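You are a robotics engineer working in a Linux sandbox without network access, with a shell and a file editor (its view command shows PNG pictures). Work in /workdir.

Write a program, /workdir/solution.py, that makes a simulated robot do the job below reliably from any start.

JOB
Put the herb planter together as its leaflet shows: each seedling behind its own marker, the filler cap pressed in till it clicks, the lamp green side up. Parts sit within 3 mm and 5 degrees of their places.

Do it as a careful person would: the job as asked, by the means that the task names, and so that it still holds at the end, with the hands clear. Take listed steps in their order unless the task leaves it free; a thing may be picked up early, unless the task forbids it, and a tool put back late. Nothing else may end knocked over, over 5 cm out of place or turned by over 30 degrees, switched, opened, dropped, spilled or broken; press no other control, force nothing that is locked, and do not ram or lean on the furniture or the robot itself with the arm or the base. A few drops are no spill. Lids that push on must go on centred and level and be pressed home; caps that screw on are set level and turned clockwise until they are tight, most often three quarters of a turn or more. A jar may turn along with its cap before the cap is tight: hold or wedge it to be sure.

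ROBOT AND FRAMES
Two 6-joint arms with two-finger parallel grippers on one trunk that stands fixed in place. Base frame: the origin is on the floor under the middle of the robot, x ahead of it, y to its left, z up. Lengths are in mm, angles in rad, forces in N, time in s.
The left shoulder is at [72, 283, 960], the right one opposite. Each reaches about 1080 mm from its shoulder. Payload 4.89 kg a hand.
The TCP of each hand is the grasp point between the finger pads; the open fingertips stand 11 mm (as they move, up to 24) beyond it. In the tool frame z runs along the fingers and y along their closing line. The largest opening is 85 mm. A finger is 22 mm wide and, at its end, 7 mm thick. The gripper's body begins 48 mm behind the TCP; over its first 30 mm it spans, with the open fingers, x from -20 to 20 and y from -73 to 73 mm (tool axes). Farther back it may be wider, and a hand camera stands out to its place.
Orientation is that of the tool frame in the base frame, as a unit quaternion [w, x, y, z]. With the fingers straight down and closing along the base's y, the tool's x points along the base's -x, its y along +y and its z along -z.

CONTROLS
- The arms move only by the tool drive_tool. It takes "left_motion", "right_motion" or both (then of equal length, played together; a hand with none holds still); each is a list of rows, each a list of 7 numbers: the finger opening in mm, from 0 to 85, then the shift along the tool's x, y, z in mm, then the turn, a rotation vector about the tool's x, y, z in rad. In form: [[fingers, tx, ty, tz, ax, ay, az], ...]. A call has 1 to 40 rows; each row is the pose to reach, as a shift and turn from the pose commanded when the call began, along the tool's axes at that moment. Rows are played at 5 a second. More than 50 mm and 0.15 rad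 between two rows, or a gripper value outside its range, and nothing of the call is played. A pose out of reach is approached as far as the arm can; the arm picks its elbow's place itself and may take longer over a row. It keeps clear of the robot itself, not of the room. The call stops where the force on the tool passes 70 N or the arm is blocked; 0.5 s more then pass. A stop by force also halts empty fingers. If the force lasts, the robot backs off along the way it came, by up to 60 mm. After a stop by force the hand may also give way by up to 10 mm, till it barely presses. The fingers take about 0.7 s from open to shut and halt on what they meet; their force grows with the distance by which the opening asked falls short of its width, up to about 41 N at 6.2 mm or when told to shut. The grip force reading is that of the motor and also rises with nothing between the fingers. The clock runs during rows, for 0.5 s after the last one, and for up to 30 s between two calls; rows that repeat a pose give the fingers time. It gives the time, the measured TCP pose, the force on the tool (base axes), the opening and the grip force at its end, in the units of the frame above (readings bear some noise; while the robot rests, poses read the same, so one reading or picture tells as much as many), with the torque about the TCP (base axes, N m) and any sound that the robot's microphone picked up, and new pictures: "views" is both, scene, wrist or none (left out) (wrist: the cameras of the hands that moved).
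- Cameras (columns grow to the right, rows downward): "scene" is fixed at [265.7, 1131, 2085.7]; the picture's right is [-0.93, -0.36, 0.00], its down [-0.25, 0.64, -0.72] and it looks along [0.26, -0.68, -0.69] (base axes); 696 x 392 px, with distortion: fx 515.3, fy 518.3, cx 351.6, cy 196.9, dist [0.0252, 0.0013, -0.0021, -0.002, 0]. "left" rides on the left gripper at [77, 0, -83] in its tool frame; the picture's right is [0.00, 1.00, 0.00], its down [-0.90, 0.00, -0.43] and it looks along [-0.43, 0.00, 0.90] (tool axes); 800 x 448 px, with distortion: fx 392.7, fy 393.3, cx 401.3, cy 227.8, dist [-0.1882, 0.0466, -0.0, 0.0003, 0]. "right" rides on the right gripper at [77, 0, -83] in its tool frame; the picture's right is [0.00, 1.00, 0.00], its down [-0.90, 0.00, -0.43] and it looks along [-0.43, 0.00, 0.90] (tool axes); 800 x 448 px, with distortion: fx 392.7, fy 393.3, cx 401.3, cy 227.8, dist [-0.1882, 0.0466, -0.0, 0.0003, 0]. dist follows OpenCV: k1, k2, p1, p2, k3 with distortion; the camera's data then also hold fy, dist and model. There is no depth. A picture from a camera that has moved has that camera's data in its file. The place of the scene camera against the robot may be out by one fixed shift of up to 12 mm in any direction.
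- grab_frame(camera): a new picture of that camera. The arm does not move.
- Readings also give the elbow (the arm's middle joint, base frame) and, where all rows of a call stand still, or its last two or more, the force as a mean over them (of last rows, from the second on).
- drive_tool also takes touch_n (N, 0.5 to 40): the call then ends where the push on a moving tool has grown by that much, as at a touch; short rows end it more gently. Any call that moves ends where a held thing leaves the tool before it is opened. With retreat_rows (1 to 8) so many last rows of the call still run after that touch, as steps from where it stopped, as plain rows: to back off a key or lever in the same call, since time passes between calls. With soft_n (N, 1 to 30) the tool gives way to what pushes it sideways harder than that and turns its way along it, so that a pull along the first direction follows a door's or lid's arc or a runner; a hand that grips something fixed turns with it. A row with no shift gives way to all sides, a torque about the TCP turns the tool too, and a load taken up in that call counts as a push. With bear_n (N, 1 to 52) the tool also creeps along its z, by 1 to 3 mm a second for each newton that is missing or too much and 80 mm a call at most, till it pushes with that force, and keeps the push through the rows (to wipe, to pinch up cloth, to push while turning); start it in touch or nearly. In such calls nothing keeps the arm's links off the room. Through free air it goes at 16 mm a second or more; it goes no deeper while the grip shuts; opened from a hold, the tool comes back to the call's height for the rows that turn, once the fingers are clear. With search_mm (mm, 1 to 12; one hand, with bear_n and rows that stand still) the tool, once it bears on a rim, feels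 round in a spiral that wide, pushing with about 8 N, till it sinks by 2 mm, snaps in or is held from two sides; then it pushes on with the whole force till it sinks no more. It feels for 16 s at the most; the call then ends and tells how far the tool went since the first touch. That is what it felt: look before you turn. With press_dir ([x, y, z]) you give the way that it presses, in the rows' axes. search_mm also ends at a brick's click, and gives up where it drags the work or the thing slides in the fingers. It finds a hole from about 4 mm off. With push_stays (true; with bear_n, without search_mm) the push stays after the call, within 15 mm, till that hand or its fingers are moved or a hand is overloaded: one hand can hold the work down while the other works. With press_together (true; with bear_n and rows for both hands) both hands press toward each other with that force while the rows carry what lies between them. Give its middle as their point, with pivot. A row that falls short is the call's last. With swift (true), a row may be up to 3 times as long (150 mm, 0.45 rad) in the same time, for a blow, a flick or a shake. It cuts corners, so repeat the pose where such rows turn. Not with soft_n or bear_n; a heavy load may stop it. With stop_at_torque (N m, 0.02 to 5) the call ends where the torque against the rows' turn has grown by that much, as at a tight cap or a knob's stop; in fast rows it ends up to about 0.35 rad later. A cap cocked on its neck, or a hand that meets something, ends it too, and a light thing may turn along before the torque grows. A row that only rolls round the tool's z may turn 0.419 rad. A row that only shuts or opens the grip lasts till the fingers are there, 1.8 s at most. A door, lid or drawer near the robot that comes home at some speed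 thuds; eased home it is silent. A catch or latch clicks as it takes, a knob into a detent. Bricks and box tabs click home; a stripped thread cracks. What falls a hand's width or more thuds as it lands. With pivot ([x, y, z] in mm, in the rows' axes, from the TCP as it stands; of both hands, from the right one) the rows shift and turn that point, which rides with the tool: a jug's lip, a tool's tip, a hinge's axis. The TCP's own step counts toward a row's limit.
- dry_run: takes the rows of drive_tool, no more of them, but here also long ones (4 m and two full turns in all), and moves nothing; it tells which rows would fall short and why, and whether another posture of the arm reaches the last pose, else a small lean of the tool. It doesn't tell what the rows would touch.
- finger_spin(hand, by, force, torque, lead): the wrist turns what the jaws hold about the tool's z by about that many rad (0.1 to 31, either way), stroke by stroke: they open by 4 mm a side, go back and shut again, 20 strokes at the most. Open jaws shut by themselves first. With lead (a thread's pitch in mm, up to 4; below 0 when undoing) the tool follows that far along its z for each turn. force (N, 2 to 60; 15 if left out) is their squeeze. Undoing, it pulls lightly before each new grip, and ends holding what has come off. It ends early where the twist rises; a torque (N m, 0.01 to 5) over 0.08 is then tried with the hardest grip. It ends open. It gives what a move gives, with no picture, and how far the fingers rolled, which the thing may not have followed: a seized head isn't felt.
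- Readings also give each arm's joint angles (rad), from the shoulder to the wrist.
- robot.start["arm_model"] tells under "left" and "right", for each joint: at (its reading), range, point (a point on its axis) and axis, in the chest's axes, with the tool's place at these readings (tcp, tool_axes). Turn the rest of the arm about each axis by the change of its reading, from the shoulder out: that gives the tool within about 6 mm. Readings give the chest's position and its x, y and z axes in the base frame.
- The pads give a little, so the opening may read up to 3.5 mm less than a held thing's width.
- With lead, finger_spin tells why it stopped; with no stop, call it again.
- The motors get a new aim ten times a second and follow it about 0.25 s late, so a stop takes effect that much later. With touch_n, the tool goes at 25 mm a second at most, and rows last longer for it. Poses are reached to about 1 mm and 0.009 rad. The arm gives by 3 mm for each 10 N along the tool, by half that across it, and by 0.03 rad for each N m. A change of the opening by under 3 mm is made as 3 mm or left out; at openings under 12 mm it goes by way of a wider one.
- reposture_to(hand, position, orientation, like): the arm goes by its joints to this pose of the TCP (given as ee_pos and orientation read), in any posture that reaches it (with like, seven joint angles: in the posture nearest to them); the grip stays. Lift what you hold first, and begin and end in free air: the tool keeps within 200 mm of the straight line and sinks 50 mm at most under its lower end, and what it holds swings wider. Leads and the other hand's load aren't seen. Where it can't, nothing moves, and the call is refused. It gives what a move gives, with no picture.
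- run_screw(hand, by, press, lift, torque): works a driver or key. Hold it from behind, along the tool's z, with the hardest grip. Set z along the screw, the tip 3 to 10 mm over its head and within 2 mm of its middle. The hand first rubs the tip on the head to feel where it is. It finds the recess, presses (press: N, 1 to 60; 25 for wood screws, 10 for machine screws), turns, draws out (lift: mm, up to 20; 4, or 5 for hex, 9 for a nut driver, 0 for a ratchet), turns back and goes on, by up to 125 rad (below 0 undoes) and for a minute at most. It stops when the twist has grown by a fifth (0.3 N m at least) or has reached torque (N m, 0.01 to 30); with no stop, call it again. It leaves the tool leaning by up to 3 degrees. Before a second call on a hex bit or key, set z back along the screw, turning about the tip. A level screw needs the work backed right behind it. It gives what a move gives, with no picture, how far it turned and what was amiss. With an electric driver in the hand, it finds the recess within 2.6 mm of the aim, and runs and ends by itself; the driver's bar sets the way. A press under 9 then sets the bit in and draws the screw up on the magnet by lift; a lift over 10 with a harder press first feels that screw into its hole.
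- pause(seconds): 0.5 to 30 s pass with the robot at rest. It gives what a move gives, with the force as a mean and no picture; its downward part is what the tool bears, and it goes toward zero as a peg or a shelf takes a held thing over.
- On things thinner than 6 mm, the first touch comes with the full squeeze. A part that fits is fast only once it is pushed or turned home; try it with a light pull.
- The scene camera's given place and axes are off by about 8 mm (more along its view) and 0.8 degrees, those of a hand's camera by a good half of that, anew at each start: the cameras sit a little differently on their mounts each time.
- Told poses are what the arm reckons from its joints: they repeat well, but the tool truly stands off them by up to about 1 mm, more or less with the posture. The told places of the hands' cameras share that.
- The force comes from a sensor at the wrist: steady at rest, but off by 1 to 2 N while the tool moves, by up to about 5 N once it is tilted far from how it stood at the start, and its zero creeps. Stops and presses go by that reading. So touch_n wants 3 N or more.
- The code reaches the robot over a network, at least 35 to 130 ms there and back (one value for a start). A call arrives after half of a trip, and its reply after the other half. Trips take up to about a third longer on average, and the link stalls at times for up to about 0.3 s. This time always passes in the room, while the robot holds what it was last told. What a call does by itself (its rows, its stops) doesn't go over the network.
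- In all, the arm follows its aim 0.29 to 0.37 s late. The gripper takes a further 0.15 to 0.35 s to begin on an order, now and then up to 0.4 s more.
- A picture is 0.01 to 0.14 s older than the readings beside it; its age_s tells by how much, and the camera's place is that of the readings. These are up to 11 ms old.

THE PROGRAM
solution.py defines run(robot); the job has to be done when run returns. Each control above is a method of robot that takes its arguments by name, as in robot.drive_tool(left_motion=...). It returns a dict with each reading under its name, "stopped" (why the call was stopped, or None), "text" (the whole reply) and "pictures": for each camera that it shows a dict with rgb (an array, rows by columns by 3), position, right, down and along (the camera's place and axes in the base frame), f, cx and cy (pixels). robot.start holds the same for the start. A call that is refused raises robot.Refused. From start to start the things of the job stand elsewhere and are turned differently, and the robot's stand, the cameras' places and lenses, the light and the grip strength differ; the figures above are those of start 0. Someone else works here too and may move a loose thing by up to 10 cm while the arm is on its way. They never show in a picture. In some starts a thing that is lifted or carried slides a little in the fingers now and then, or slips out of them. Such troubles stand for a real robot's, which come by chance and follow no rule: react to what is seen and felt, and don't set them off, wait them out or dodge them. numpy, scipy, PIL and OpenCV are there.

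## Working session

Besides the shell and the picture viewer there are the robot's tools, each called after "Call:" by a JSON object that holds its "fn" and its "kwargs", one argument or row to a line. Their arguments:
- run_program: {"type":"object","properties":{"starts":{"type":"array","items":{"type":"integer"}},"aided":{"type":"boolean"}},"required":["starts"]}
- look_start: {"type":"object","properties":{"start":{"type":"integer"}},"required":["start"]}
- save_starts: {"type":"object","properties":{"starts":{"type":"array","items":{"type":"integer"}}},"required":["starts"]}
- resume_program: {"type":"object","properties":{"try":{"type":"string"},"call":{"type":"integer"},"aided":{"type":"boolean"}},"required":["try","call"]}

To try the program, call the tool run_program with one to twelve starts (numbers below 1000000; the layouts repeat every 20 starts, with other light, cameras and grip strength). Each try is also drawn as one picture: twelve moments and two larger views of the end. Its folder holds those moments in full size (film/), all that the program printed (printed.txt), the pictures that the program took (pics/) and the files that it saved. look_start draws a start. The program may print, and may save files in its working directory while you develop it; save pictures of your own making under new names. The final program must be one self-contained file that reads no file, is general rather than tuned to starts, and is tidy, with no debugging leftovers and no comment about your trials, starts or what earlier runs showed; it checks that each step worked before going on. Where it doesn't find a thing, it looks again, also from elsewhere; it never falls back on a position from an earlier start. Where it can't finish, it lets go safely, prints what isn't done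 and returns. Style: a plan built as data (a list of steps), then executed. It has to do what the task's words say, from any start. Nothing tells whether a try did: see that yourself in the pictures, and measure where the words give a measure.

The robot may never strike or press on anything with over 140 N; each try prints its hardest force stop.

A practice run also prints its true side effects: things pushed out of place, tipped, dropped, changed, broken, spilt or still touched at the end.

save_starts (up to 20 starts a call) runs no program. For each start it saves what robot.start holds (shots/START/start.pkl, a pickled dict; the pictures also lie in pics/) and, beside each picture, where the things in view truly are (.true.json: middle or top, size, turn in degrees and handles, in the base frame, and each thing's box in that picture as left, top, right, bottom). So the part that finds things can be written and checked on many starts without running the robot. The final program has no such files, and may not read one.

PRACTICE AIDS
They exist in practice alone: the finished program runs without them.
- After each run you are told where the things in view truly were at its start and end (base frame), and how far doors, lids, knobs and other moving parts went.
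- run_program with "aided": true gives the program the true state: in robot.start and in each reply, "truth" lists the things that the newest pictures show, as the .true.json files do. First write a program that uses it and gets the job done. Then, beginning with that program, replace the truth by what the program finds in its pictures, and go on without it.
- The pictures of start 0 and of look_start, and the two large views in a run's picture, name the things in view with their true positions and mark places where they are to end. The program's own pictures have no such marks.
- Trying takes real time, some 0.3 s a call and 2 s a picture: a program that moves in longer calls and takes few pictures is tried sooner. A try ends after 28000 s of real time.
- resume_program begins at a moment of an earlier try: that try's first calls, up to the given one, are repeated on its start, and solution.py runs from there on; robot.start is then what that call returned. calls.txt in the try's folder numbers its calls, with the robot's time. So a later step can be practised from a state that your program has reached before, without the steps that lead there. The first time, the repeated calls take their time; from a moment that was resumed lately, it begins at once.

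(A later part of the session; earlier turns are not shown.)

```bash
cd /workdir && sed -n '/STATE.*deck onto/,/STATE.*net cup for the mint/p;/STATE.*net cup for the sage/,/STATE.*sage seedling/p' runs/022_start101/trace.txt | cut -c1-330 ; echo; sed -n '/STATE.*net cup for the sage/,/STATE.*sage seedling/p' runs/022_start100/trace.txt | cut -c1-200 | grep -v " view "
```

```text
  50.3  204 STATE 49 deck onto the trough
  50.4  209 view 30 right [ 730.8  108.3 1000.8] call 50
  50.5  215 view 31 right [751.2  26.6 999.5] call 51
  50.6  221 view 32 right [ 798.3  -34.2 1000.8] call 52
  50.8  221   fit#103 trough [30, 31, 32] [790.73  49.24 824.71] d [ 0.41 -0.09 -0.39] [-0.11 -0.06  0.01] e0.91 c0.97 n353 
  50.8  221 FETCH deck [ 790.54 -206.32  780.19] right cost 8.5 ((0, -34.4, -4), 0, 51, 4.5) tilt 0 slack 173 roll -4
  50.9  228 view 33 right [ 790.6 -240.8  862.3] call 53
  50.9  228   fit#104 deck [33] [ 790.41 -205.7   780.29] d [-0.13  0.62  0.09] [-0.01 -0.03  0.05] e0.97 c0.92 n150 
  51.0  233   call 55 right {'touch_n': 5} [790.1, -240.6, 792.5] F [-0.2, 0.8, 0.5] w 62.0 61.9 0.0 
  51.0  234   call 56 right {} [790.2, -240.5, 792.6] F [-0.2, 0.8, 0.5] w 62.0 61.9 0.0 
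  51.0  234 view 34 right [ 790.2 -240.5  792.6] call 56
  51.1  234   fit#105 deck [33, 34] [ 790.33 -205.63  780.21] d [-0.08  0.06 -0.08] [ 0.   -0.07 -0.02] e0.98 c0.91 n231 
  51.1  236   call 57 right {} [790.1, -240.5, 792.7] F [0.0, 1.3, -0.2] w 0.0 50.9 25.6 
  51.1  238 view 35 right [ 790.1 -239.9  848.6] call 58
  51.2  238   fit#106 deck [35] [-0.03 34.14 12.43] d [-0.   -0.26  0.03] [ 0.15  0.03 -0.05] e0.91 c0.97 n77 HAND
  51.3  244 view 36 right [756.2  50.3 917.2] call 59
  51.4  245 view 37 right [756.7  48.5 902.7] call 60
  51.5  245   fit#107 deck [36, 37] [-0.15 34.23 12.67] d [-0.12 -0.17  0.28] [-0.09  0.01 -0.07] e0.76 c0.75 n155 HAND
  52.7  251   call 62 right {'touch_n': 5} [756.2, 50.4, 857.9] F [0.0, 0.7, -1.7] w 0.0 50.9 25.8 
  52.7  256   call 66 right {'touch_n': 5} [756.3, 49.3, 851.4] F [-1.2, 2.0, -1.4] w 0.0 50.9 25.9 {'stopped': 'TOUCH'}
  52.7  274   call 67 right {'bear_n': 10, 'search_mm': 3} [756.7, 49.4, 844.3] F [-2.0, 8.1, 4.5] w 0.0 50.9 25.4 {'the right tool went since the first touch': '[0.5, 0.1, -3.2]'}
  52.7  274 LOWERED deck left -3.1 early 0.0 side [ 0.21 -0.16] tool [-0. -0. -1.] roll -115
  52.7  276   call 68 right {} [756.7, 49.3, 844.3] F [0.1, 0.4, 0.1] w 62.0 62.4 0.1 
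  52.8  278   OFF call 69 right aim [757.1   49.38 914.3 ] off [ 1.   -2.58 -3.8 ] [-0.48  0.18  0.  ]
  52.8  279 view 38 right [756.5  49.5 914.6] call 70
  52.9  279   fit#143 deck [38] [790.6   46.77 835.24] d [-0.11 -2.49  0.53] [-0.1  -0.2  -4.02] e0.96 c0.91 n148 
  52.9  279 STATE 70 net cup for the mint
  65.0  374 STATE 110 net cup for the sage
  65.9  374 FETCH cup [1013.63  384.88  804.89] left cost 12.8 ((0, 0, -5), 0, 56, 7) tilt 10 slack 13 roll -6
  66.0  380 view 53 left [1000.   384.3  882.4] call 111
  66.1  380   fit#370 cup [53] [1014.41  384.86  804.77] d [ 0.77 -0.02 -0.12] [ 0.  0. -0.] e0.75 c0.91 n83 
  66.1  384   call 113 left {'touch_n': 5} [1012.2, 384.8, 820.0] F [-0.2, -0.1, -0.1] w 68.0 68.8 0.5 {'stopped': 'TOUCH'}
  66.1  384 PRINT net cup for the sage: the hand met something on its way to the cup
  66.1  386   call 114 left {} [1011.0, 384.1, 819.9] F [0.7, -0.3, 1.4] w 68.0 68.8 0.8 
  66.1  387 view 54 left [999.4 384.2 888.5] call 115
  66.1  387 HUNT cup [1014.41  384.86  804.77]
  66.2  392 view 55 left [ 945.6  490.2 1002.1] call 116
  66.4  398 view 56 left [883.6 386.6 999.8] call 117
  66.4  404 view 57 left [ 922.4  279.2 1001.8] call 118
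  66.6  404   fit#371 cup [55, 56, 57] [1015.38  384.58  802.75] d [ 0.98 -0.27 -2.02] [ 0.91 -0.51 -0.  ] e0.27 c0.07 n262 
  66.6  404 LOSE cup [1014.41  384.86  804.77]
  66.9  404   fit#372 cup [55, 56, 57] [1005.33  439.65  804.31] d [ 1.93 -0.21 -0.61] [0.15 0.25 0.  ] e0.85 c0.92 n260 
  66.9  404 HUNTED cup [1005.33  439.65  804.31] [ 0. -0.  1.] []
  66.9  404 STATE 118 net cup for the sage
  67.7  404 FETCH cup [1005.33  439.65  804.31] left cost 11.9 ((0, 0, -5), 0, 56, 7) tilt 10 slack 20 roll -10
  67.8  411 view 58 left [991.6 439.4 881.1] call 119
  67.9  411   fit#373 cup [58] [1005.52  439.87  804.47] d [0.19 0.22 0.16] [-0.  0. -0.] e0.79 c0.98 n82 
  67.9  416   call 121 left {'touch_n': 5} [1003.7, 439.8, 812.3] F [-1.2, 0.5, -0.3] w 68.0 68.4 0.1 
  67.9  417   call 122 left {} [1003.8, 439.8, 812.5] F [-1.1, 0.5, -0.3] w 68.0 68.4 0.0 
  67.9  417 view 59 left [1003.8  439.8  812.5] call 122
  68.0  417   fit#374 cup [58, 59] [1005.67  440.07  804.92] d [0.15 0.2  0.45] [0.01 0.   0.  ] e0.72 c0.71 n172 
  68.0  419   call 123 left {} [1003.8, 439.8, 812.7] F [-1.1, 0.4, 1.2] w 48.5 53.2 11.0 
  68.1  420 view 60 left [1003.7  439.7  872.8] call 124
  68.1  420   fit#375 cup [60] [-0.64  0.33  7.85] d [-0.12  0.33  0.07] [ 0.29 -0.21 -0.05] e0.66 c0.65 n80 HAND
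  69.1  427 view 61 left [805.6 119.9 925.8] call 125
  69.1  428 view 62 left [806.6 118.4 911.7] call 126
  69.2  428   fit#411 cup [61, 62] [-1.01  0.06  8.7 ] d [-0.49  0.06  0.92] [ 0.04 -0.16 -0.01] e0.66 c0.88 n161 HAND
  70.2  428   fit#447 deck [61, 62] [791.36  46.7  834.81] d [ 0.04 -0.    0.06] [-0.   -0.03  0.03] e0.94 c0.90 n234 
  70.3  430 view 63 left [806.4 120.3 913.2] call 127
  70.4  430   fit#448 cup [61, 63] [-0.99  0.09  8.75] d [-0.48  0.09  0.96] [ 0.12 -0.21 -0.02] e0.63 c0.82 n161 HAND
  71.4  430   fit#484 deck [61, 63] [791.32  46.77 834.89] d [-0.04  0.07  0.08] [-0.   -0.03 -0.02] e0.97 c0.79 n237 
  71.4  434   call 129 left {'touch_n': 5} [807.0, 119.9, 902.8] F [-1.1, -0.1, 0.0] w 48.5 53.2 11.0 
  71.4  439   call 133 left {'touch_n': 5} [806.1, 119.5, 892.4] F [-0.2, 0.3, -0.3] w 48.5 53.2 10.4 
  71.4  441   call 134 left {'touch_n': 5} [806.1, 119.5, 865.2] F [-0.5, -0.7, -0.2] w 48.5 53.2 11.0 
  71.4  443   call 135 left {'touch_n': 5} [806.3, 119.7, 858.5] F [0.0, 0.1, -0.1] w 48.5 53.2 10.8 
  71.4  443 LOWERED cup left -0.3 early 5.4 side [-0.28  0.13] tool [ 0.12 -0.13 -0.98] roll -38
  71.4  445   call 136 left {} [806.3, 119.7, 858.6] F [0.1, 0.1, 0.3] w 68.0 68.4 0.1 
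  71.5  446 view 64 left [797.9 128.2 927.7] call 137
  71.6  446   fit#485 cup [64] [807.67 118.06 844.25] d [-0.62  0.3  -0.64] [-0.01  0.02 -0.  ] e0.80 c0.92 n66 
  71.6  446 STATE 137 sage seedling

 111.2  424 STATE 117 net cup for the sage
 117.1  424 DETOUR cup 39.94352778421269 (array([939.32, 303.25, 779.43]), array([0.  , 0.97, 0.22]))
 117.1  424 FETCH cup [966.   272.64 778.1 ] left cost 39.9 ((0, 0, -7), 0, 56, 10) tilt 90 slack 63 roll -8
 117.3  434   fit#529 cup [59] [966.92 271.99 777.79] d [ 0.92 -0.65 -0.31] [ 0.03 -0.1  -0.23] e0.82 c0.95 n59 
 117.3  439   call 120 left {'touch_n': 5} [958.7, 273.6, 786.4] F [0.3, 0.2, 0.5] w 68.0 67.9 0.0 
 117.3  440   call 121 left {} [958.7, 273.5, 786.6] F [0.1, 0.0, 0.7] w 68.0 67.9 0.1 
 117.4  440   fit#530 cup [59, 60] [966.93 271.83 778.44] d [ 0.   -0.16  0.65] [-0.12 -0.57  0.17] e0.85 c0.97 n118 
 117.4  444   call 123 left {} [957.4, 273.1, 787.2] F [0.3, 0.0, 1.5] w 48.5 51.4 12.1 
 117.5  445   fit#531 cup [61] [-7.67 -0.44 11.07] d [-0.05 -0.44  0.95] [-0.    0.17  0.  ] e0.77 c0.94 n50 HAND
 118.0  455   call 126 left {'touch_n': 5} [937.4, 294.0, 792.1] F [0.1, 0.2, 0.7] w 48.5 51.4 12.1 
 118.1  460   call 130 left {'touch_n': 5} [937.4, 293.5, 788.9] F [0.1, 1.5, 2.8] w 48.5 51.4 12.3 
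 118.1  461   call 131 left {'touch_n': 5} [937.6, 293.7, 787.7] F [0.3, 1.8, 3.3] w 48.5 51.4 12.1 
 118.1  461 LOWERED cup left -0.7 early 0.0 side [0.29 0.34] tool [ 0.14  0.22 -0.97] roll 91
 118.1  463   call 132 left {} [937.3, 293.2, 787.3] F [0.2, 0.2, 0.8] w 68.0 67.9 0.0 
 118.1  465 HUNT cup [939.63 303.63 778.82]
 118.6  488   fit#567 mint seedling [63, 64, 65] [824.21 203.84 824.84] d [-1.3  -0.11  0.5 ] [-0. -0.  0.] e0.72 c0.96 n162 
 118.6  488   fit#568 mint marker [63, 64, 65] [824.34 359.05 809.77] d [ 0.26 -0.46  0.24] [0.   0.   0.99] e0.67 c0.97 n157 
 118.8  488   fit#569 cup [63, 64, 65] [939.66 301.76 778.03] d [ 0.03 -1.87 -0.79] [-1.02  0.07 -0.3 ] e0.34 c0.60 n234 
 118.8  488 LOSE cup [939.63 303.63 778.82]
 118.9  488   fit#570 deck [63, 64, 65] [789.01  -1.52 834.99] d [ 0.36 -0.05  0.15] [ 0.03 -0.04 -0.16] e0.81 c0.76 n173 
 121.6  488   fit#575 cup [63, 64, 65] [927.4  301.04 779.11] d [0.23 0.89 0.32] [ 0.39 -0.86  3.74] e0.81 c0.74 n233 
 122.0  488   searched cup 2 1
 122.0  488 HUNTED cup [927.4  301.04 779.11] [-0.07  0.97  0.23] []
 123.3  488 FETCH cup [927.4  301.04 779.11] left cost 31.4 ((0, 0, -5), 0, 56, 7) tilt 30 slack 69 roll 77
 123.5  499   fit#583 cup [66] [929.14 301.67 779.21] d [1.74 0.63 0.11] [-0.25 -0.03  0.05] e0.75 c0.98 n93 
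 123.5  504   call 140 left {'touch_n': 5} [929.3, 306.5, 786.7] F [-0.7, -1.8, -0.9] w 68.0 67.9 0.0 
 123.5  505   call 141 left {} [929.3, 306.5, 786.9] F [-0.6, -1.6, -0.9] w 68.0 67.9 0.2 
 123.6  505   fit#584 cup [66, 67] [928.99 302.16 779.61] d [-0.14  0.5   0.4 ] [-0.13 -0.03  0.1 ] e0.76 c0.99 n187 
 123.6  507   call 142 left {} [929.4, 306.7, 787.2] F [-0.6, -1.9, -0.8] w 48.5 51.4 11.6 
 123.7  509   fit#585 cup [68] [-2.35 -0.09  9.35] d [ 0.01 -0.09  1.22] [-0.28  0.91  0.16] e0.55 c0.71 n78 HAND
 124.7  527   fit#621 cup [69, 70] [-1.93 -0.67  8.86] d [ 0.43 -0.67  0.73] [-0.63  1.07  0.37] e0.64 c0.99 n161 HAND
 125.8  527   fit#657 deck [69, 70] [788.38  -1.14 834.79] d [-0.63  0.37 -0.2 ] [ 0.08 -0.06  0.2 ] e0.82 c0.36 n243 
 125.8  527 PRINT net cup for the sage: the deck is not where it was
 125.9  527   fit#658 cup [71] [-1.86 -0.44  8.73] d [ 0.51 -0.44  0.61] [-0.39  1.12  0.23] e0.60 c0.98 n80 HAND
 126.4  527 HUNT deck [789.01  -1.52 834.99]
 127.1  554   fit#694 deck [72, 73, 74] [790.27  -1.27 834.88] d [ 1.26  0.24 -0.1 ] [-0.06  0.1   0.  ] e0.91 c1.00 n480 
 127.2  554   fit#695 float [72, 73, 74] [758.56 118.75 861.33] d [ 0.07 -0.05  0.52] [-0.03 -0.12  0.  ] e0.87 c0.96 n60 
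 127.4  554   fit#696 cup [72, 73, 74] [802.48  -0.94 844.9 ] d [0.19 0.35 0.04] [-0.31  1.18 -0.  ] e0.85 c0.89 n200 
 127.5  554   fit#697 cup [72, 73, 74] [802.7  -73.52 844.95] d [ 0.51 -0.24  0.01] [-0.09  1.18 -0.  ] e0.80 c0.87 n196 
 127.5  554 HUNTED deck [790.27  -1.27 834.88] [0. 0. 1.] []
 127.5  554 STATE 151 net cup for the sage
 127.9  571   fit#698 cup [75, 76] [-2.13 -0.86  9.06] d [ 0.23 -0.86  0.93] [-0.46  0.84  0.27] e0.65 c0.93 n164 HAND
 129.1  571   fit#734 deck [75, 76] [788.41  -1.12 834.74] d [-1.87  0.15 -0.15] [ 0.02 -0.02  0.2 ] e0.76 c0.39 n219 
 129.1  571 PRINT net cup for the sage: the deck is not where it was
 129.2  571   fit#735 cup [77] [-2.16 -0.84  8.72] d [ 0.2  -0.84  0.59] [-0.13 -0.    0.07] e0.61 c0.87 n84 HAND
 129.8  571 HUNT deck [790.27  -1.27 834.88]
 130.4  599   fit#771 mint seedling [78, 79, 80] [825.28 203.67 824.21] d [ 1.08 -0.16 -0.63] [ 0. -0. -0.] e0.72 c0.77 n126 
 130.5  599   fit#772 deck [78, 79, 80] [790.05  -1.19 834.64] d [-0.23  0.08 -0.24] [-0.11  0.06  0.03] e0.91 c1.00 n480 
 130.7  599   fit#773 float [78, 79, 80] [758.54 118.69 861.25] d [ 0.35 -0.19  0.79] [-0.07  0.02  0.  ] e0.85 c0.96 n60 
 130.8  599   fit#774 cup [78, 79, 80] [802.32  -0.94 844.44] d [ 0.26  0.24 -0.19] [-0.15  0.84 -0.  ] e0.79 c0.81 n199 
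 130.9  599   fit#775 cup [78, 79, 80] [802.55 -73.61 844.62] d [ 0.56 -0.43 -0.14] [ 0.04  0.87 -0.  ] e0.74 c0.81 n196 
 130.9  599 HUNTED deck [790.05  -1.19 834.64] [0. 0. 1.] []
 130.9  599 STATE 159 net cup for the sage
 131.4  615   fit#776 cup [81, 82] [-1.99 -0.69  8.96] d [ 0.38 -0.69  0.84] [-0.61  1.01  0.36] e0.67 c0.99 n161 HAND
 132.6  615   fit#812 deck [81, 82] [788.38  -1.13 834.73] d [-1.67  0.06  0.08] [ 0.07 -0.05  0.17] e0.82 c0.40 n240 
 132.7  617   fit#813 cup [81, 83] [-1.9  -0.64  8.86] d [ 0.46 -0.64  0.74] [-0.59  1.04  0.34] e0.66 c0.99 n161 HAND
 133.9  617   fit#849 deck [81, 83] [788.41  -1.22 834.97] d [-1.63 -0.03  0.33] [ 0.08 -0.05  0.18] e0.83 c0.37 n239 
 133.9  617 PRINT net cup for the sage: the deck is not where it was
 134.0  617   fit#850 cup [84] [-1.85 -0.48  8.76] d [ 0.51 -0.48  0.63] [-0.4   1.12  0.23] e0.64 c0.98 n80 HAND
 134.6  617 HUNT deck [790.05  -1.19 834.64]
 135.2  645   fit#886 mint seedling [85, 86, 87] [825.58 203.89 824.03] d [ 0.3   0.22 -0.18] [ 0. -0. -0.] e0.67 c0.77 n124 
 135.3  645   fit#887 deck [85, 86, 87] [790.1   -1.33 834.75] d [ 0.06 -0.14  0.11] [-0.11  0.1  -0.02] e0.91 c1.00 n479 
 135.5  645   fit#888 float [85, 86, 87] [758.43 118.82 860.55] d [ 0.13  0.06 -0.02] [ 0.   -0.12  0.  ] e0.88 c0.96 n61 
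 135.6  645   fit#889 cup [85, 86, 87] [802.34  -1.   844.62] d [ 0.22  0.33 -0.11] [-0.25  1.09 -0.  ] e0.82 c0.83 n199 
 135.7  645   fit#890 cup [85, 86, 87] [802.58 -73.76 844.75] d [ 0.55 -0.44 -0.13] [ 0.05  1.11 -0.  ] e0.76 c0.83 n195 
 135.7  645 HUNTED deck [790.1   -1.33 834.75] [0. 0. 1.] []
 135.7  645 STATE 168 net cup for the sage
 136.2  664   fit#891 cup [88, 89] [-2.11 -0.97  8.9 ] d [ 0.26 -0.97  0.77] [-0.45  0.68  0.26] e0.72 c0.31 n166 HAND
 137.3  664   fit#927 deck [88, 89] [788.5   -0.62 834.92] d [-1.6   0.71  0.16] [0.   0.02 0.12] e0.60 c0.43 n267 
 137.4  666   fit#928 cup [88, 90] [-2.19 -0.9   8.97] d [ 0.18 -0.9   0.85] [-0.37  0.58  0.21] e0.74 c0.31 n164 HAND
 138.6  666   fit#964 deck [88, 90] [788.45  -0.66 834.89] d [-1.66  0.67  0.13] [0.02 0.02 0.13] e0.61 c0.48 n269 
 138.6  670   call 175 left {'touch_n': 5} [803.6, 76.8, 899.9] F [0.0, -1.4, 0.0] w 48.5 51.4 11.0 
 138.6  676   call 179 left {'touch_n': 5} [803.7, 76.0, 889.2] F [0.2, -1.2, -0.1] w 48.5 51.4 10.6 
 138.6  678   call 180 left {'touch_n': 5} [803.3, 76.0, 868.2] F [-0.2, -1.1, 0.1] w 48.5 51.4 11.3 
 138.6  680   call 181 left {'touch_n': 5} [803.5, 76.1, 862.2] F [-0.1, -1.0, -0.3] w 48.5 51.4 10.7 
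 138.6  680 LOWERED cup left -0.1 early 11.9 side [-0.18 -0.55] tool [-0.13 -0.49 -0.86] roll -98
 138.6  681   call 182 left {} [803.5, 76.1, 862.1] F [0.0, -1.1, -0.2] w 68.0 68.2 0.0 
 138.7  683   fit#965 cup [91] [800.16  70.81 844.93] d [-2.05  0.14  0.35] [-0.18 -0.18  0.  ] e0.76 c0.51 n69 
 138.7  683 HUNT cup [802.21  70.68 844.59]
 139.1  698   fit#966 dill seedling [92, 93, 94] [749.03 204.65 824.92] d [0.01 0.5  0.04] [ 0. -0.  0.] e0.80 c0.95 n149 
 139.2  698   fit#967 mint seedling [92, 93, 94] [823.94 203.96 824.18] d [-1.64  0.07  0.15] [-0. -0.  0.] e0.76 c0.88 n171 
 139.4  698   fit#968 deck [92, 93, 94] [788.72  -1.39 834.66] d [-1.38 -0.06 -0.09] [ 0.01 -0.02  0.11] e0.91 c0.87 n407 
 139.5  698   fit#969 cup [92, 93, 94] [800.79  70.13 844.66] d [-1.42 -0.54  0.07] [ 0.08  0.86 -0.  ] e0.83 c0.91 n196 
 139.6  698   fit#970 float [92, 93, 94] [756.55 118.36 861.43] d [-0.08 -0.23  0.76] [-0.11  0.44  0.  ] e0.68 c0.94 n60 
 139.7  698   fit#971 cup [92, 93, 94] [801.18  -1.28 844.69] d [0.47 0.1  0.02] [-0.29  0.34 -0.  ] e0.84 c0.77 n201 
 139.8  698   fit#972 cup [92, 93, 94] [801.46 -73.89 844.83] d [ 0.69 -0.5   0.17] [-0.15 -0.29 -0.  ] e0.81 c0.53 n177 
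 139.8  698 HUNTED cup [800.79  70.13 844.66] [0.02 0.   1.  ] []
 139.8  698 STATE 186 sage seedling
```

```bash
cd /workdir/dev && cat sf.py sv.py | head -60; python3 sf.py 022_start100 657 891; grep -n "CAL" ../runs/022_start1*/trace.txt
```

```text
from lib import *
# fit overlays: run fit#[:view,view] ...   (crops around the part)
def overlay(run,f,n,tag,S=400):
    v=view_of(run,n,f['mount']); sh=SHAPES[f['kind']]
    u=np.clip(v.project(carry(f['at'],sh.skin)),0,[WIDE,HIGH]); c=(u.min(0)+u.max(0))/2; half=max((u.max(0)-u.min(0)).max()/2+10,40); sc=S/2/half
    M=np.array([[sc,0,S/2-sc*c[0]],[0,sc,S/2-sc*c[1]]])
    im=cv2.warpAffine(v.rgb[:,:,::-1],M,(S,S),flags=cv2.INTER_CUBIC)
    p,nr,tg,w,cl=find_edges(v,sh,f['at'],[Thing(f['kind'],f['at'])]+[Thing(*t) for t in f['things']],2.0)
    miss=dot(v.project(p)-tg,nr)*min(1,apart(v.eye,f['at'])/200)
    for q,m,c_ in zip(v.project(p)@M[:,:2].T+M[:,2],miss,cl):
        cv2.circle(im,(int(q[0]*16),int(q[1]*16)),18,(0,255,0) if abs(m)<0.9 and c_>0.25 else (0,0,255),-1,cv2.LINE_AA,4)
    return label(im,f"{tag} {f['kind']} v{n}")
if __name__=='__main__':
    run=sys.argv[1]; F=fits_of(run); jobs=[]
    for a in sys.argv[2:]:
        k=int(a.split(':')[0]); f=F[k]
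        jobs+=[(f,n,f'#{k}') for n in ([int(x) for x in a.split(':')[1].split(',')] if ':' in a else f['views'][-2:])]
    S=400 if len(jobs)>4 else 700
    ims=[overlay(run,*j,S) for j in jobs]
    sheet(ims,min(len(ims),4 if len(ims)>6 else 3 if len(ims)>4 else 2),'sf.png')
from lib import *
# raw views: run n n n
run=sys.argv[1]; ns=[int(a) for a in sys.argv[2:]]
ims=[label(view_of(run,n).rec['picture']['rgb'][:,:,::-1].copy(),n) for n in ns]
if len(ims)>6: ims=[cv2.resize(i,None,fx=0.65,fy=0.65,interpolation=cv2.INTER_AREA) for i in ims]
sheet(ims,min(len(ims),2 if len(ims)<=6 else 3),'sv.png')
../runs/022_start100/trace.txt:13:   5.5   39 CAL right [ 789.9  -256.3   779.55] mount [0.3  1.8  1.36] [ 0.23 -0.07 -0.22]
../runs/022_start100/trace.txt:25:  10.1   81 CAL left [789.15  -0.92 823.97] mount [-1.93  2.94 -0.15] [-0.04 -0.1  -0.29]
../runs/022_start101/trace.txt:14:   5.3   36 CAL right [ 790.54 -206.32  780.19] mount [ 1.4  -3.47 -0.37] [0.43 0.28 0.45]
../runs/022_start101/trace.txt:26:   9.7   78 CAL left [790.46  49.79 824.65] mount [ 1.81  3.53 -7.83] [0.33 0.02 0.08]
../runs/022_start102/trace.txt:13:   5.1   36 CAL right [ 790.47 -204.63  779.21] mount [ 7.35 -2.78 -4.88] [-0.15  0.22  0.01]
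../runs/022_start102/trace.txt:25:   9.8   78 CAL left [789.97  50.87 824.32] mount [2.97 1.27 1.09] [ 0.04 -0.03  0.39]
../runs/022_start119/trace.txt:12:   5.0   37 CAL right [ 789.78 -204.31  780.28] mount [ 7.01  3.13 -4.07] [ 0.12  0.25 -0.38]
../runs/022_start119/trace.txt:25:   9.5   80 CAL left [789.92  50.59 825.05] mount [-1.   -3.99 -2.77] [ 0.09 -0.09 -0.33]
```

```bash
cd /workdir && cat src/c_vision.py
```

```text
# ---------------------------------------------------------------- seeing

# Ranges of hue (degrees), saturation and brightness; a colour may have several.
COLOURS = {'blue': [(198, 230, 0.38, 1, 35, 999)], 'purple': [(243, 295, 0.2, 1, 30, 999)],
           'red': [(345, 13, 0.35, 1, 35, 999)], 'yellow': [(37, 64, 0.33, 1, 40, 999)],
           'orange': [(14, 34, 0.55, 1, 60, 999)], 'green': [(90, 142, 0.18, 1, 50, 999)],
           'wood': [(14, 48, 0.2, 0.8, 50, 999)], 'pale': [(0, 360, 0, 0.36, 60, 999)],
           'white': [(0, 360, 0, 0.12, 238, 999)], 'grey': [(0, 360, 0, 0.2, 0, 999)],
           'slate': [(195, 330, 0, 0.26, 0, 165), (0, 360, 0, 0.09, 0, 165), (0, 360, 0, 0.4, 0, 38)]}
WIDE, HIGH, FOCUS = 1020, 580, 393.0
CENTRE = np.array([WIDE / 2, HIGH / 2])
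SIGHT = 580.0


@lru_cache(maxsize=None)
def lens_map(f, fy, cx, cy, dist):
    told = np.array([[f, 0, cx], [0, fy, cy], [0, 0, 1]])
    ideal = np.array([[FOCUS, 0, CENTRE[0]], [0, FOCUS, CENTRE[1]], [0, 0, 1]])
    return cv2.initUndistortRectifyMap(told, np.array(dist), None, ideal, (WIDE, HIGH), cv2.CV_32FC1)


class View:
    """A hand camera's picture without distortion, and where it was taken."""

    def __init__(self, picture, arm):
        self.arm = arm
        u, v = lens_map(picture['f'], picture['fy'], picture['cx'], picture['cy'], tuple(picture['dist']))
        rgb = np.ascontiguousarray(picture['rgb'])
        self.rgb = cv2.remap(rgb, u, v, cv2.INTER_CUBIC, borderMode=cv2.BORDER_REPLICATE)
        self.smooth = cv2.GaussianBlur(self.rgb.astype(np.float32), (0, 0), 0.7)
        a, _, b = np.linalg.svd(np.column_stack([picture[k] for k in ('right', 'down', 'along')]))
        self.tool = pose(a @ b @ LENS[:3, :3].T, arm.at[:3, 3])
        self.opening = arm.width
        self.free = ((u > 3) & (u < rgb.shape[1] - 4) & (v > 3) & (v < rgb.shape[0] - 4)).astype(np.uint8)
        self.free[[0, -1]] = self.free[:, [0, -1]] = 0
        self.cache = {}

    @property
    def eye(self):
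        return self.tool @ LENS @ self.arm.mount

    def in_tool_frame(self):
        """The same picture, with places told from the tool."""
        view = copy(self)
        view.tool = np.eye(4)
        return view

    def project(self, points):
        local = carry(inverse(self.eye), points)
        return CENTRE + FOCUS * local[..., :2] / np.maximum(local[..., 2:], 1)

    def shows(self, points, things=()):
        """Which points lie in the picture, hidden neither by the fingers nor by things."""
        seen = lookup(self.free, self.project(points)) > 0
        eye, tool = self.eye[:3, 3], inverse(self.tool)
        start, end = carry(tool, eye), carry(tool, points)
        for low, high in finger_boxes(self.opening):
            with np.errstate(divide='ignore', invalid='ignore'):
                a, b = (np.subtract(low, 0.7) - start) / (end - start), (np.add(high, 0.7) - start) / (end - start)
            seen &= np.minimum(a, b).max(axis=-1) > np.minimum(np.maximum(a, b).min(axis=-1), 1)
        if things:
            sight = points[:, None] + unit(eye - points)[:, None] * np.arange(2.5, 110, 2.5)[:, None]
            for thing in things:
                near = thing.distance(sight[:, sight.shape[1] // 2]) < 56
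                seen[near] &= thing.distance(sight[near], opaque=True).min(axis=1, initial=0) > -0.8
        return seen

    def beside_fingers(self):
        if 'beside' not in self.cache:
            mask = self.free.copy()
            for box in finger_boxes(self.opening):
                corners = self.project(carry(self.tool, box_points(*box, 200)))
                cv2.fillConvexPoly(mask, cv2.convexHull(np.clip(corners, -4000, 4000).astype(np.int32)), 0)
            self.cache['beside'] = mask
        return self.cache['beside']

    def coloured(self, name):
        if 'hsv' not in self.cache:
            balanced = cv2.GaussianBlur(self.smooth * self.arm.balance, (0, 0), 0.8)
            self.cache['hsv'] = cv2.split(cv2.cvtColor(balanced.astype(np.float32), cv2.COLOR_RGB2HSV))
        if name not in self.cache:
            hue, saturation, value = self.cache['hsv']
            self.cache[name] = np.any([((hue - first) % 360 <= ((last - first) % 360 or 360))
                                       & (saturation >= dull) & (saturation <= vivid)
                                       & (value >= dark) & (value <= bright)
                                       for first, last, dull, vivid, dark, bright in COLOURS[name]], axis=0)
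        return self.cache[name]

    def telling(self, name):
        """The pixels that speak for or against a colour; those washed out by glare do not."""
        if ('telling', name) not in self.cache:
            glare = cv2.blur(self.coloured('white').astype(np.float32), (31, 31)) > 0.15
            self.cache['telling', name] = self.coloured(name) | ~(glare & self.coloured('grey'))
        return self.cache['telling', name]

    def covers(self, points):
        """Whether any of the points lies in the picture, near enough to make out a part."""
        near = np.linalg.norm(points - self.eye[:3, 3], axis=1) < SIGHT
        return (near & (lookup(self.free, self.project(points)) > 0)).any()

    def grain(self, coarse):
        """The edges' directions as doubled angles, spread over some pixels."""
        if coarse not in self.cache:
            light = np.log(cv2.GaussianBlur(self.smooth, (0, 0), 0.6 * coarse) + 25)
            gx, gy = cv2.Sobel(light, -1, 1, 0) / 8, cv2.Sobel(light, -1, 0, 1) / 8
            field = np.mean((gx + 1j * gy) ** 2, axis=2)
            field = field / (abs(field) + (0.03 / coarse) ** 2) * self.beside_fingers()
            spread = [cv2.GaussianBlur(part.astype(np.float32), (0, 0), 1.2 * coarse)
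                      for part in (field.real, field.imag)]
            self.cache[coarse] = (spread[0] + 1j * spread[1]).astype(np.complex64)
        return self.cache[coarse]


def lookup(image, pixels):
    u = np.clip(pixels[..., 0] + 0.5, 0, WIDE - 1).astype(np.int32)
    v = np.clip(pixels[..., 1] + 0.5, 0, HIGH - 1).astype(np.int32)
    return image.ravel()[v * WIDE + u]


def placed_edges(view, shape, at):
    points, along, out, weight, fall = shape.edges(carry(inverse(at), view.eye[:3, 3]))
    return carry(at, points), along @ at[:3, :3].T, out @ at[:3, :3].T, weight, fall


def colour_share(view, shape, at, shifts, things=None):
    """For each shift of a pose: how many of its patches have their colour, and how many show."""
    right, shown = np.zeros(len(shifts)), np.zeros(len(shifts))
    for name, points, normals in shape.patches:
        points = carry(at, points)
        points = points[dot(unit(view.eye[:3, 3] - points), normals @ at[:3, :3].T) > 0.15]
        if things is not None:
            points = points[view.shows(points, things)]
        pixels = view.project(points + shifts[:, None])
        free = lookup(view.telling(name), pixels) * (lookup(view.beside_fingers(), pixels) if things is None else 1)
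        right += (lookup(view.coloured(name), pixels) * free).sum(axis=1)
        shown += free.sum(axis=1)
    return right, shown


def likeness(views, shape, at, shifts, step):
    """A rough score for each shift of a pose, good to about step mm."""
    right, shown = np.sum([colour_share(view, shape, at, shifts) for view in views], axis=0)
    colours = (right + 0.2) / (shown + 1) if shape.patches else np.ones(len(shifts))
    worth = colours > 0.4
    total, count = np.zeros(worth.sum()), np.zeros(worth.sum())
    for view in views if worth.any() else ():
        points, along, _, weight, _ = placed_edges(view, shape, at)
        some = slice(None, None, 1 + len(points) // 90)
        points, along, weight = points[some], along[some], weight[some]
        way = (view.project(points + along) - view.project(points)) @ [1, 1j]
        normal = -np.conj(way ** 2) / (abs(way) ** 2 + 1e-9)
        coarse = int(np.clip(round(step * FOCUS / apart(view.eye, at) / 3.5), 1, 4))
        pixels = view.project(points + shifts[worth, None])
        total += (lookup(view.grain(coarse), pixels) * normal).real @ weight
        count += (lookup(view.beside_fingers(), pixels) + 0.5 / len(views)) @ weight
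    scores = np.zeros(len(shifts))
    scores[worth] = total / (count + 1e-6) * np.sqrt(colours[worth])
    return scores


def find_edges(view, shape, at, things, span):
    """Looks across each model edge for the picture's edge, up to span pixels away."""
    found = placed_edges(view, shape, at)
    seen = view.shows(found[0], things)
    points, along, out, weight, fall = (column[seen] for column in found)
    pixels = view.project(points)
    way = unit(view.project(points + 0.3 * along) - pixels)
    normal = way[:, ::-1] * [-1, 1]
    normal *= np.where(dot(normal, view.project(points + 0.3 * out) - pixels) < 0, -1, 1)[:, None]
    if not len(points):
        return points, normal, pixels, weight, weight
    across = np.arange(-span - 1.5, span + 1.6, 0.5)
    lines = pixels[:, None] + normal[:, None] * across[:, None]
    profile = sum(cv2.remap(view.smooth, (lines + k * way[:, None]).astype(np.float32), None, cv2.INTER_CUBIC,
                            borderMode=cv2.BORDER_REPLICATE) for k in (-1.5, 0, 1.5)) / 3
    slope, across = profile[:, 2:] - profile[:, :-2], across[2:-2]
    steep = np.sqrt(np.mean(slope ** 2, axis=2)) * (fall[:, None] * slope.sum(axis=2) <= 0)
    before, here, after = steep[:, :-2], steep[:, 1:-1], steep[:, 2:]
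    peaks = np.sqrt(here) * (here >= before) * (here > after) * np.exp(-0.5 * (across / span) ** 2)
    best = np.arange(len(points)), peaks.argmax(axis=1)
    a, b, c = before[best], here[best], after[best]
    offset = across[best[1]] + np.clip(0.25 * (a - c) / np.minimum(a - 2 * b + c, -1e-6), -0.25, 0.25)
    clear = (peaks[best] > 0) * np.clip((b - 1.5) / (2 + 0.05 * profile.mean(axis=(1, 2))), 0, 1)
    return points, normal, pixels + normal * offset[:, None], weight, clear


Fit = namedtuple('Fit', 'at edges colours count mount')


def fit(views, kind, guess, freedom, things=(), reach=3.0, frame=None, calibrate=False):
    """Moves a pose till the model's edges lie on the pictures' edges.

    freedom holds the likely errors (three turns, three shifts) about the axes of frame.
    With calibrate the camera's seat on the hand is fitted as well. The result tells the
    share of the edges in view that were met, that of the colours, and how much was in view.
    """
    frame = pose(at=guess[:3, 3]) if frame is None else frame
    arm, mount = views[0].arm, views[0].arm.mount
    scale = np.r_[np.radians(freedom[:3]), freedom[3:], np.array([0.01] * 3 + [5] * 3) * calibrate]
    shape, state, at = SHAPES[kind], np.zeros(12), guess
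    for share in (1, 0.7, 0.45, 0.25, 0.1, 0):
        spans = [max(2.0, share * reach * FOCUS / apart(view.eye, at)) for view in views]
        found = [find_edges(view, shape, at, [Thing(kind, at), *things], span) for view, span in zip(views, spans)]
        local = [carry(inverse(at), edges[0]) for edges in found]
        for _ in range(4):
            normal_matrix, gradient, misses = np.eye(12), state.copy(), []
            for view, span, points, (_, normal, target, weight, clear) in zip(views, spans, local, found):
                points, eye = carry(at, points), view.eye
                seen = carry(inverse(eye), points)
                miss = dot(view.project(points) - target, normal)
                pull = np.c_[normal, -dot(normal, seen[:, :2]) / seen[:, 2]] * FOCUS / seen[:, 2:]
                base_pull = pull @ eye[:3, :3].T
                rows = np.c_[np.cross(points - frame[:3, 3], base_pull) @ frame[:3, :3],
                             base_pull @ frame[:3, :3], -np.cross(seen, pull), -pull] * scale
                trust = weight * clear / (1 + (miss / (0.25 * span)) ** 2) / (0.4 * span) ** 2
                normal_matrix += rows.T @ (rows * trust[:, None])
                gradient += rows.T @ (trust * miss)
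                misses.append(miss * min(1.0, apart(eye, at) / 200))
            state -= np.linalg.solve(normal_matrix, gradient)
            move = state * scale
            at = frame @ shift(*move[3:6]) @ twist(move[:3]) @ inverse(frame) @ guess
            if calibrate:
                arm.mount = mount @ shift(*move[9:]) @ twist(move[6:9])
    weight, clear = (np.concatenate([edges[k] for edges in found]) for k in (3, 4))
    met = (abs(np.concatenate(misses)) < 0.9) * np.minimum(2 * clear, 1)
    right, shown = np.sum([colour_share(view, shape, at, np.zeros((1, 3)), list(things)) for view in views],
                          axis=0)[:, 0]
    fitted, arm.mount = arm.mount, mount
    if shape.rounded:
        at = pose((swing(guess[:3, 2], at[:3, 2]) @ guess)[:3, :3], at[:3, 3])
    return Fit(at, weight @ met / (weight.sum() + 3), (right + 0.7) / (shown + 1), weight.sum(), fitted)


def search(views, shape, stances, low, high, step, most=8):
    """The likeliest poses of a shape, each one of the stances moved within a rectangle."""
    tile = step * 20
    hits = []
    for x, y in product(np.arange(low[0], high[0], tile), np.arange(low[1], high[1], tile)):
        grid = np.meshgrid(np.arange(x, min(x + tile, high[0]), step),
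                           np.arange(y, min(y + tile, high[1]), step), [0])
        places = np.stack(grid, -1).reshape(-1, 3)
        middle = places.mean(axis=0)
        near = [view for view in views if view.covers(carry(shift(*middle) @ stances[0], shape.skin))]
        if shape.patches:
            name, points, _ = shape.patches[0]
            spread = (places[::3, None] + carry(stances[0], points[::2])).reshape(-1, 3)
            if not any(lookup(view.coloured(name) & (view.free > 0), view.project(spread)).mean() > 0.004
                       for view in near):
                continue
        for stance in stances if near else ():
            scores = likeness(near, shape, shift(*middle) @ stance, places - middle, step)
            hits.append((scores.max(), shift(*places[scores.argmax()]) @ stance))
    best = []
    for score, at in sorted(hits, key=lambda hit: -hit[0]):
        if score < 0.1 or len(best) == most:
            break
        if all(apart(at, other) > 14 or turned(at, other) > 40 for other in best):
            best.append(at)
    return best
```

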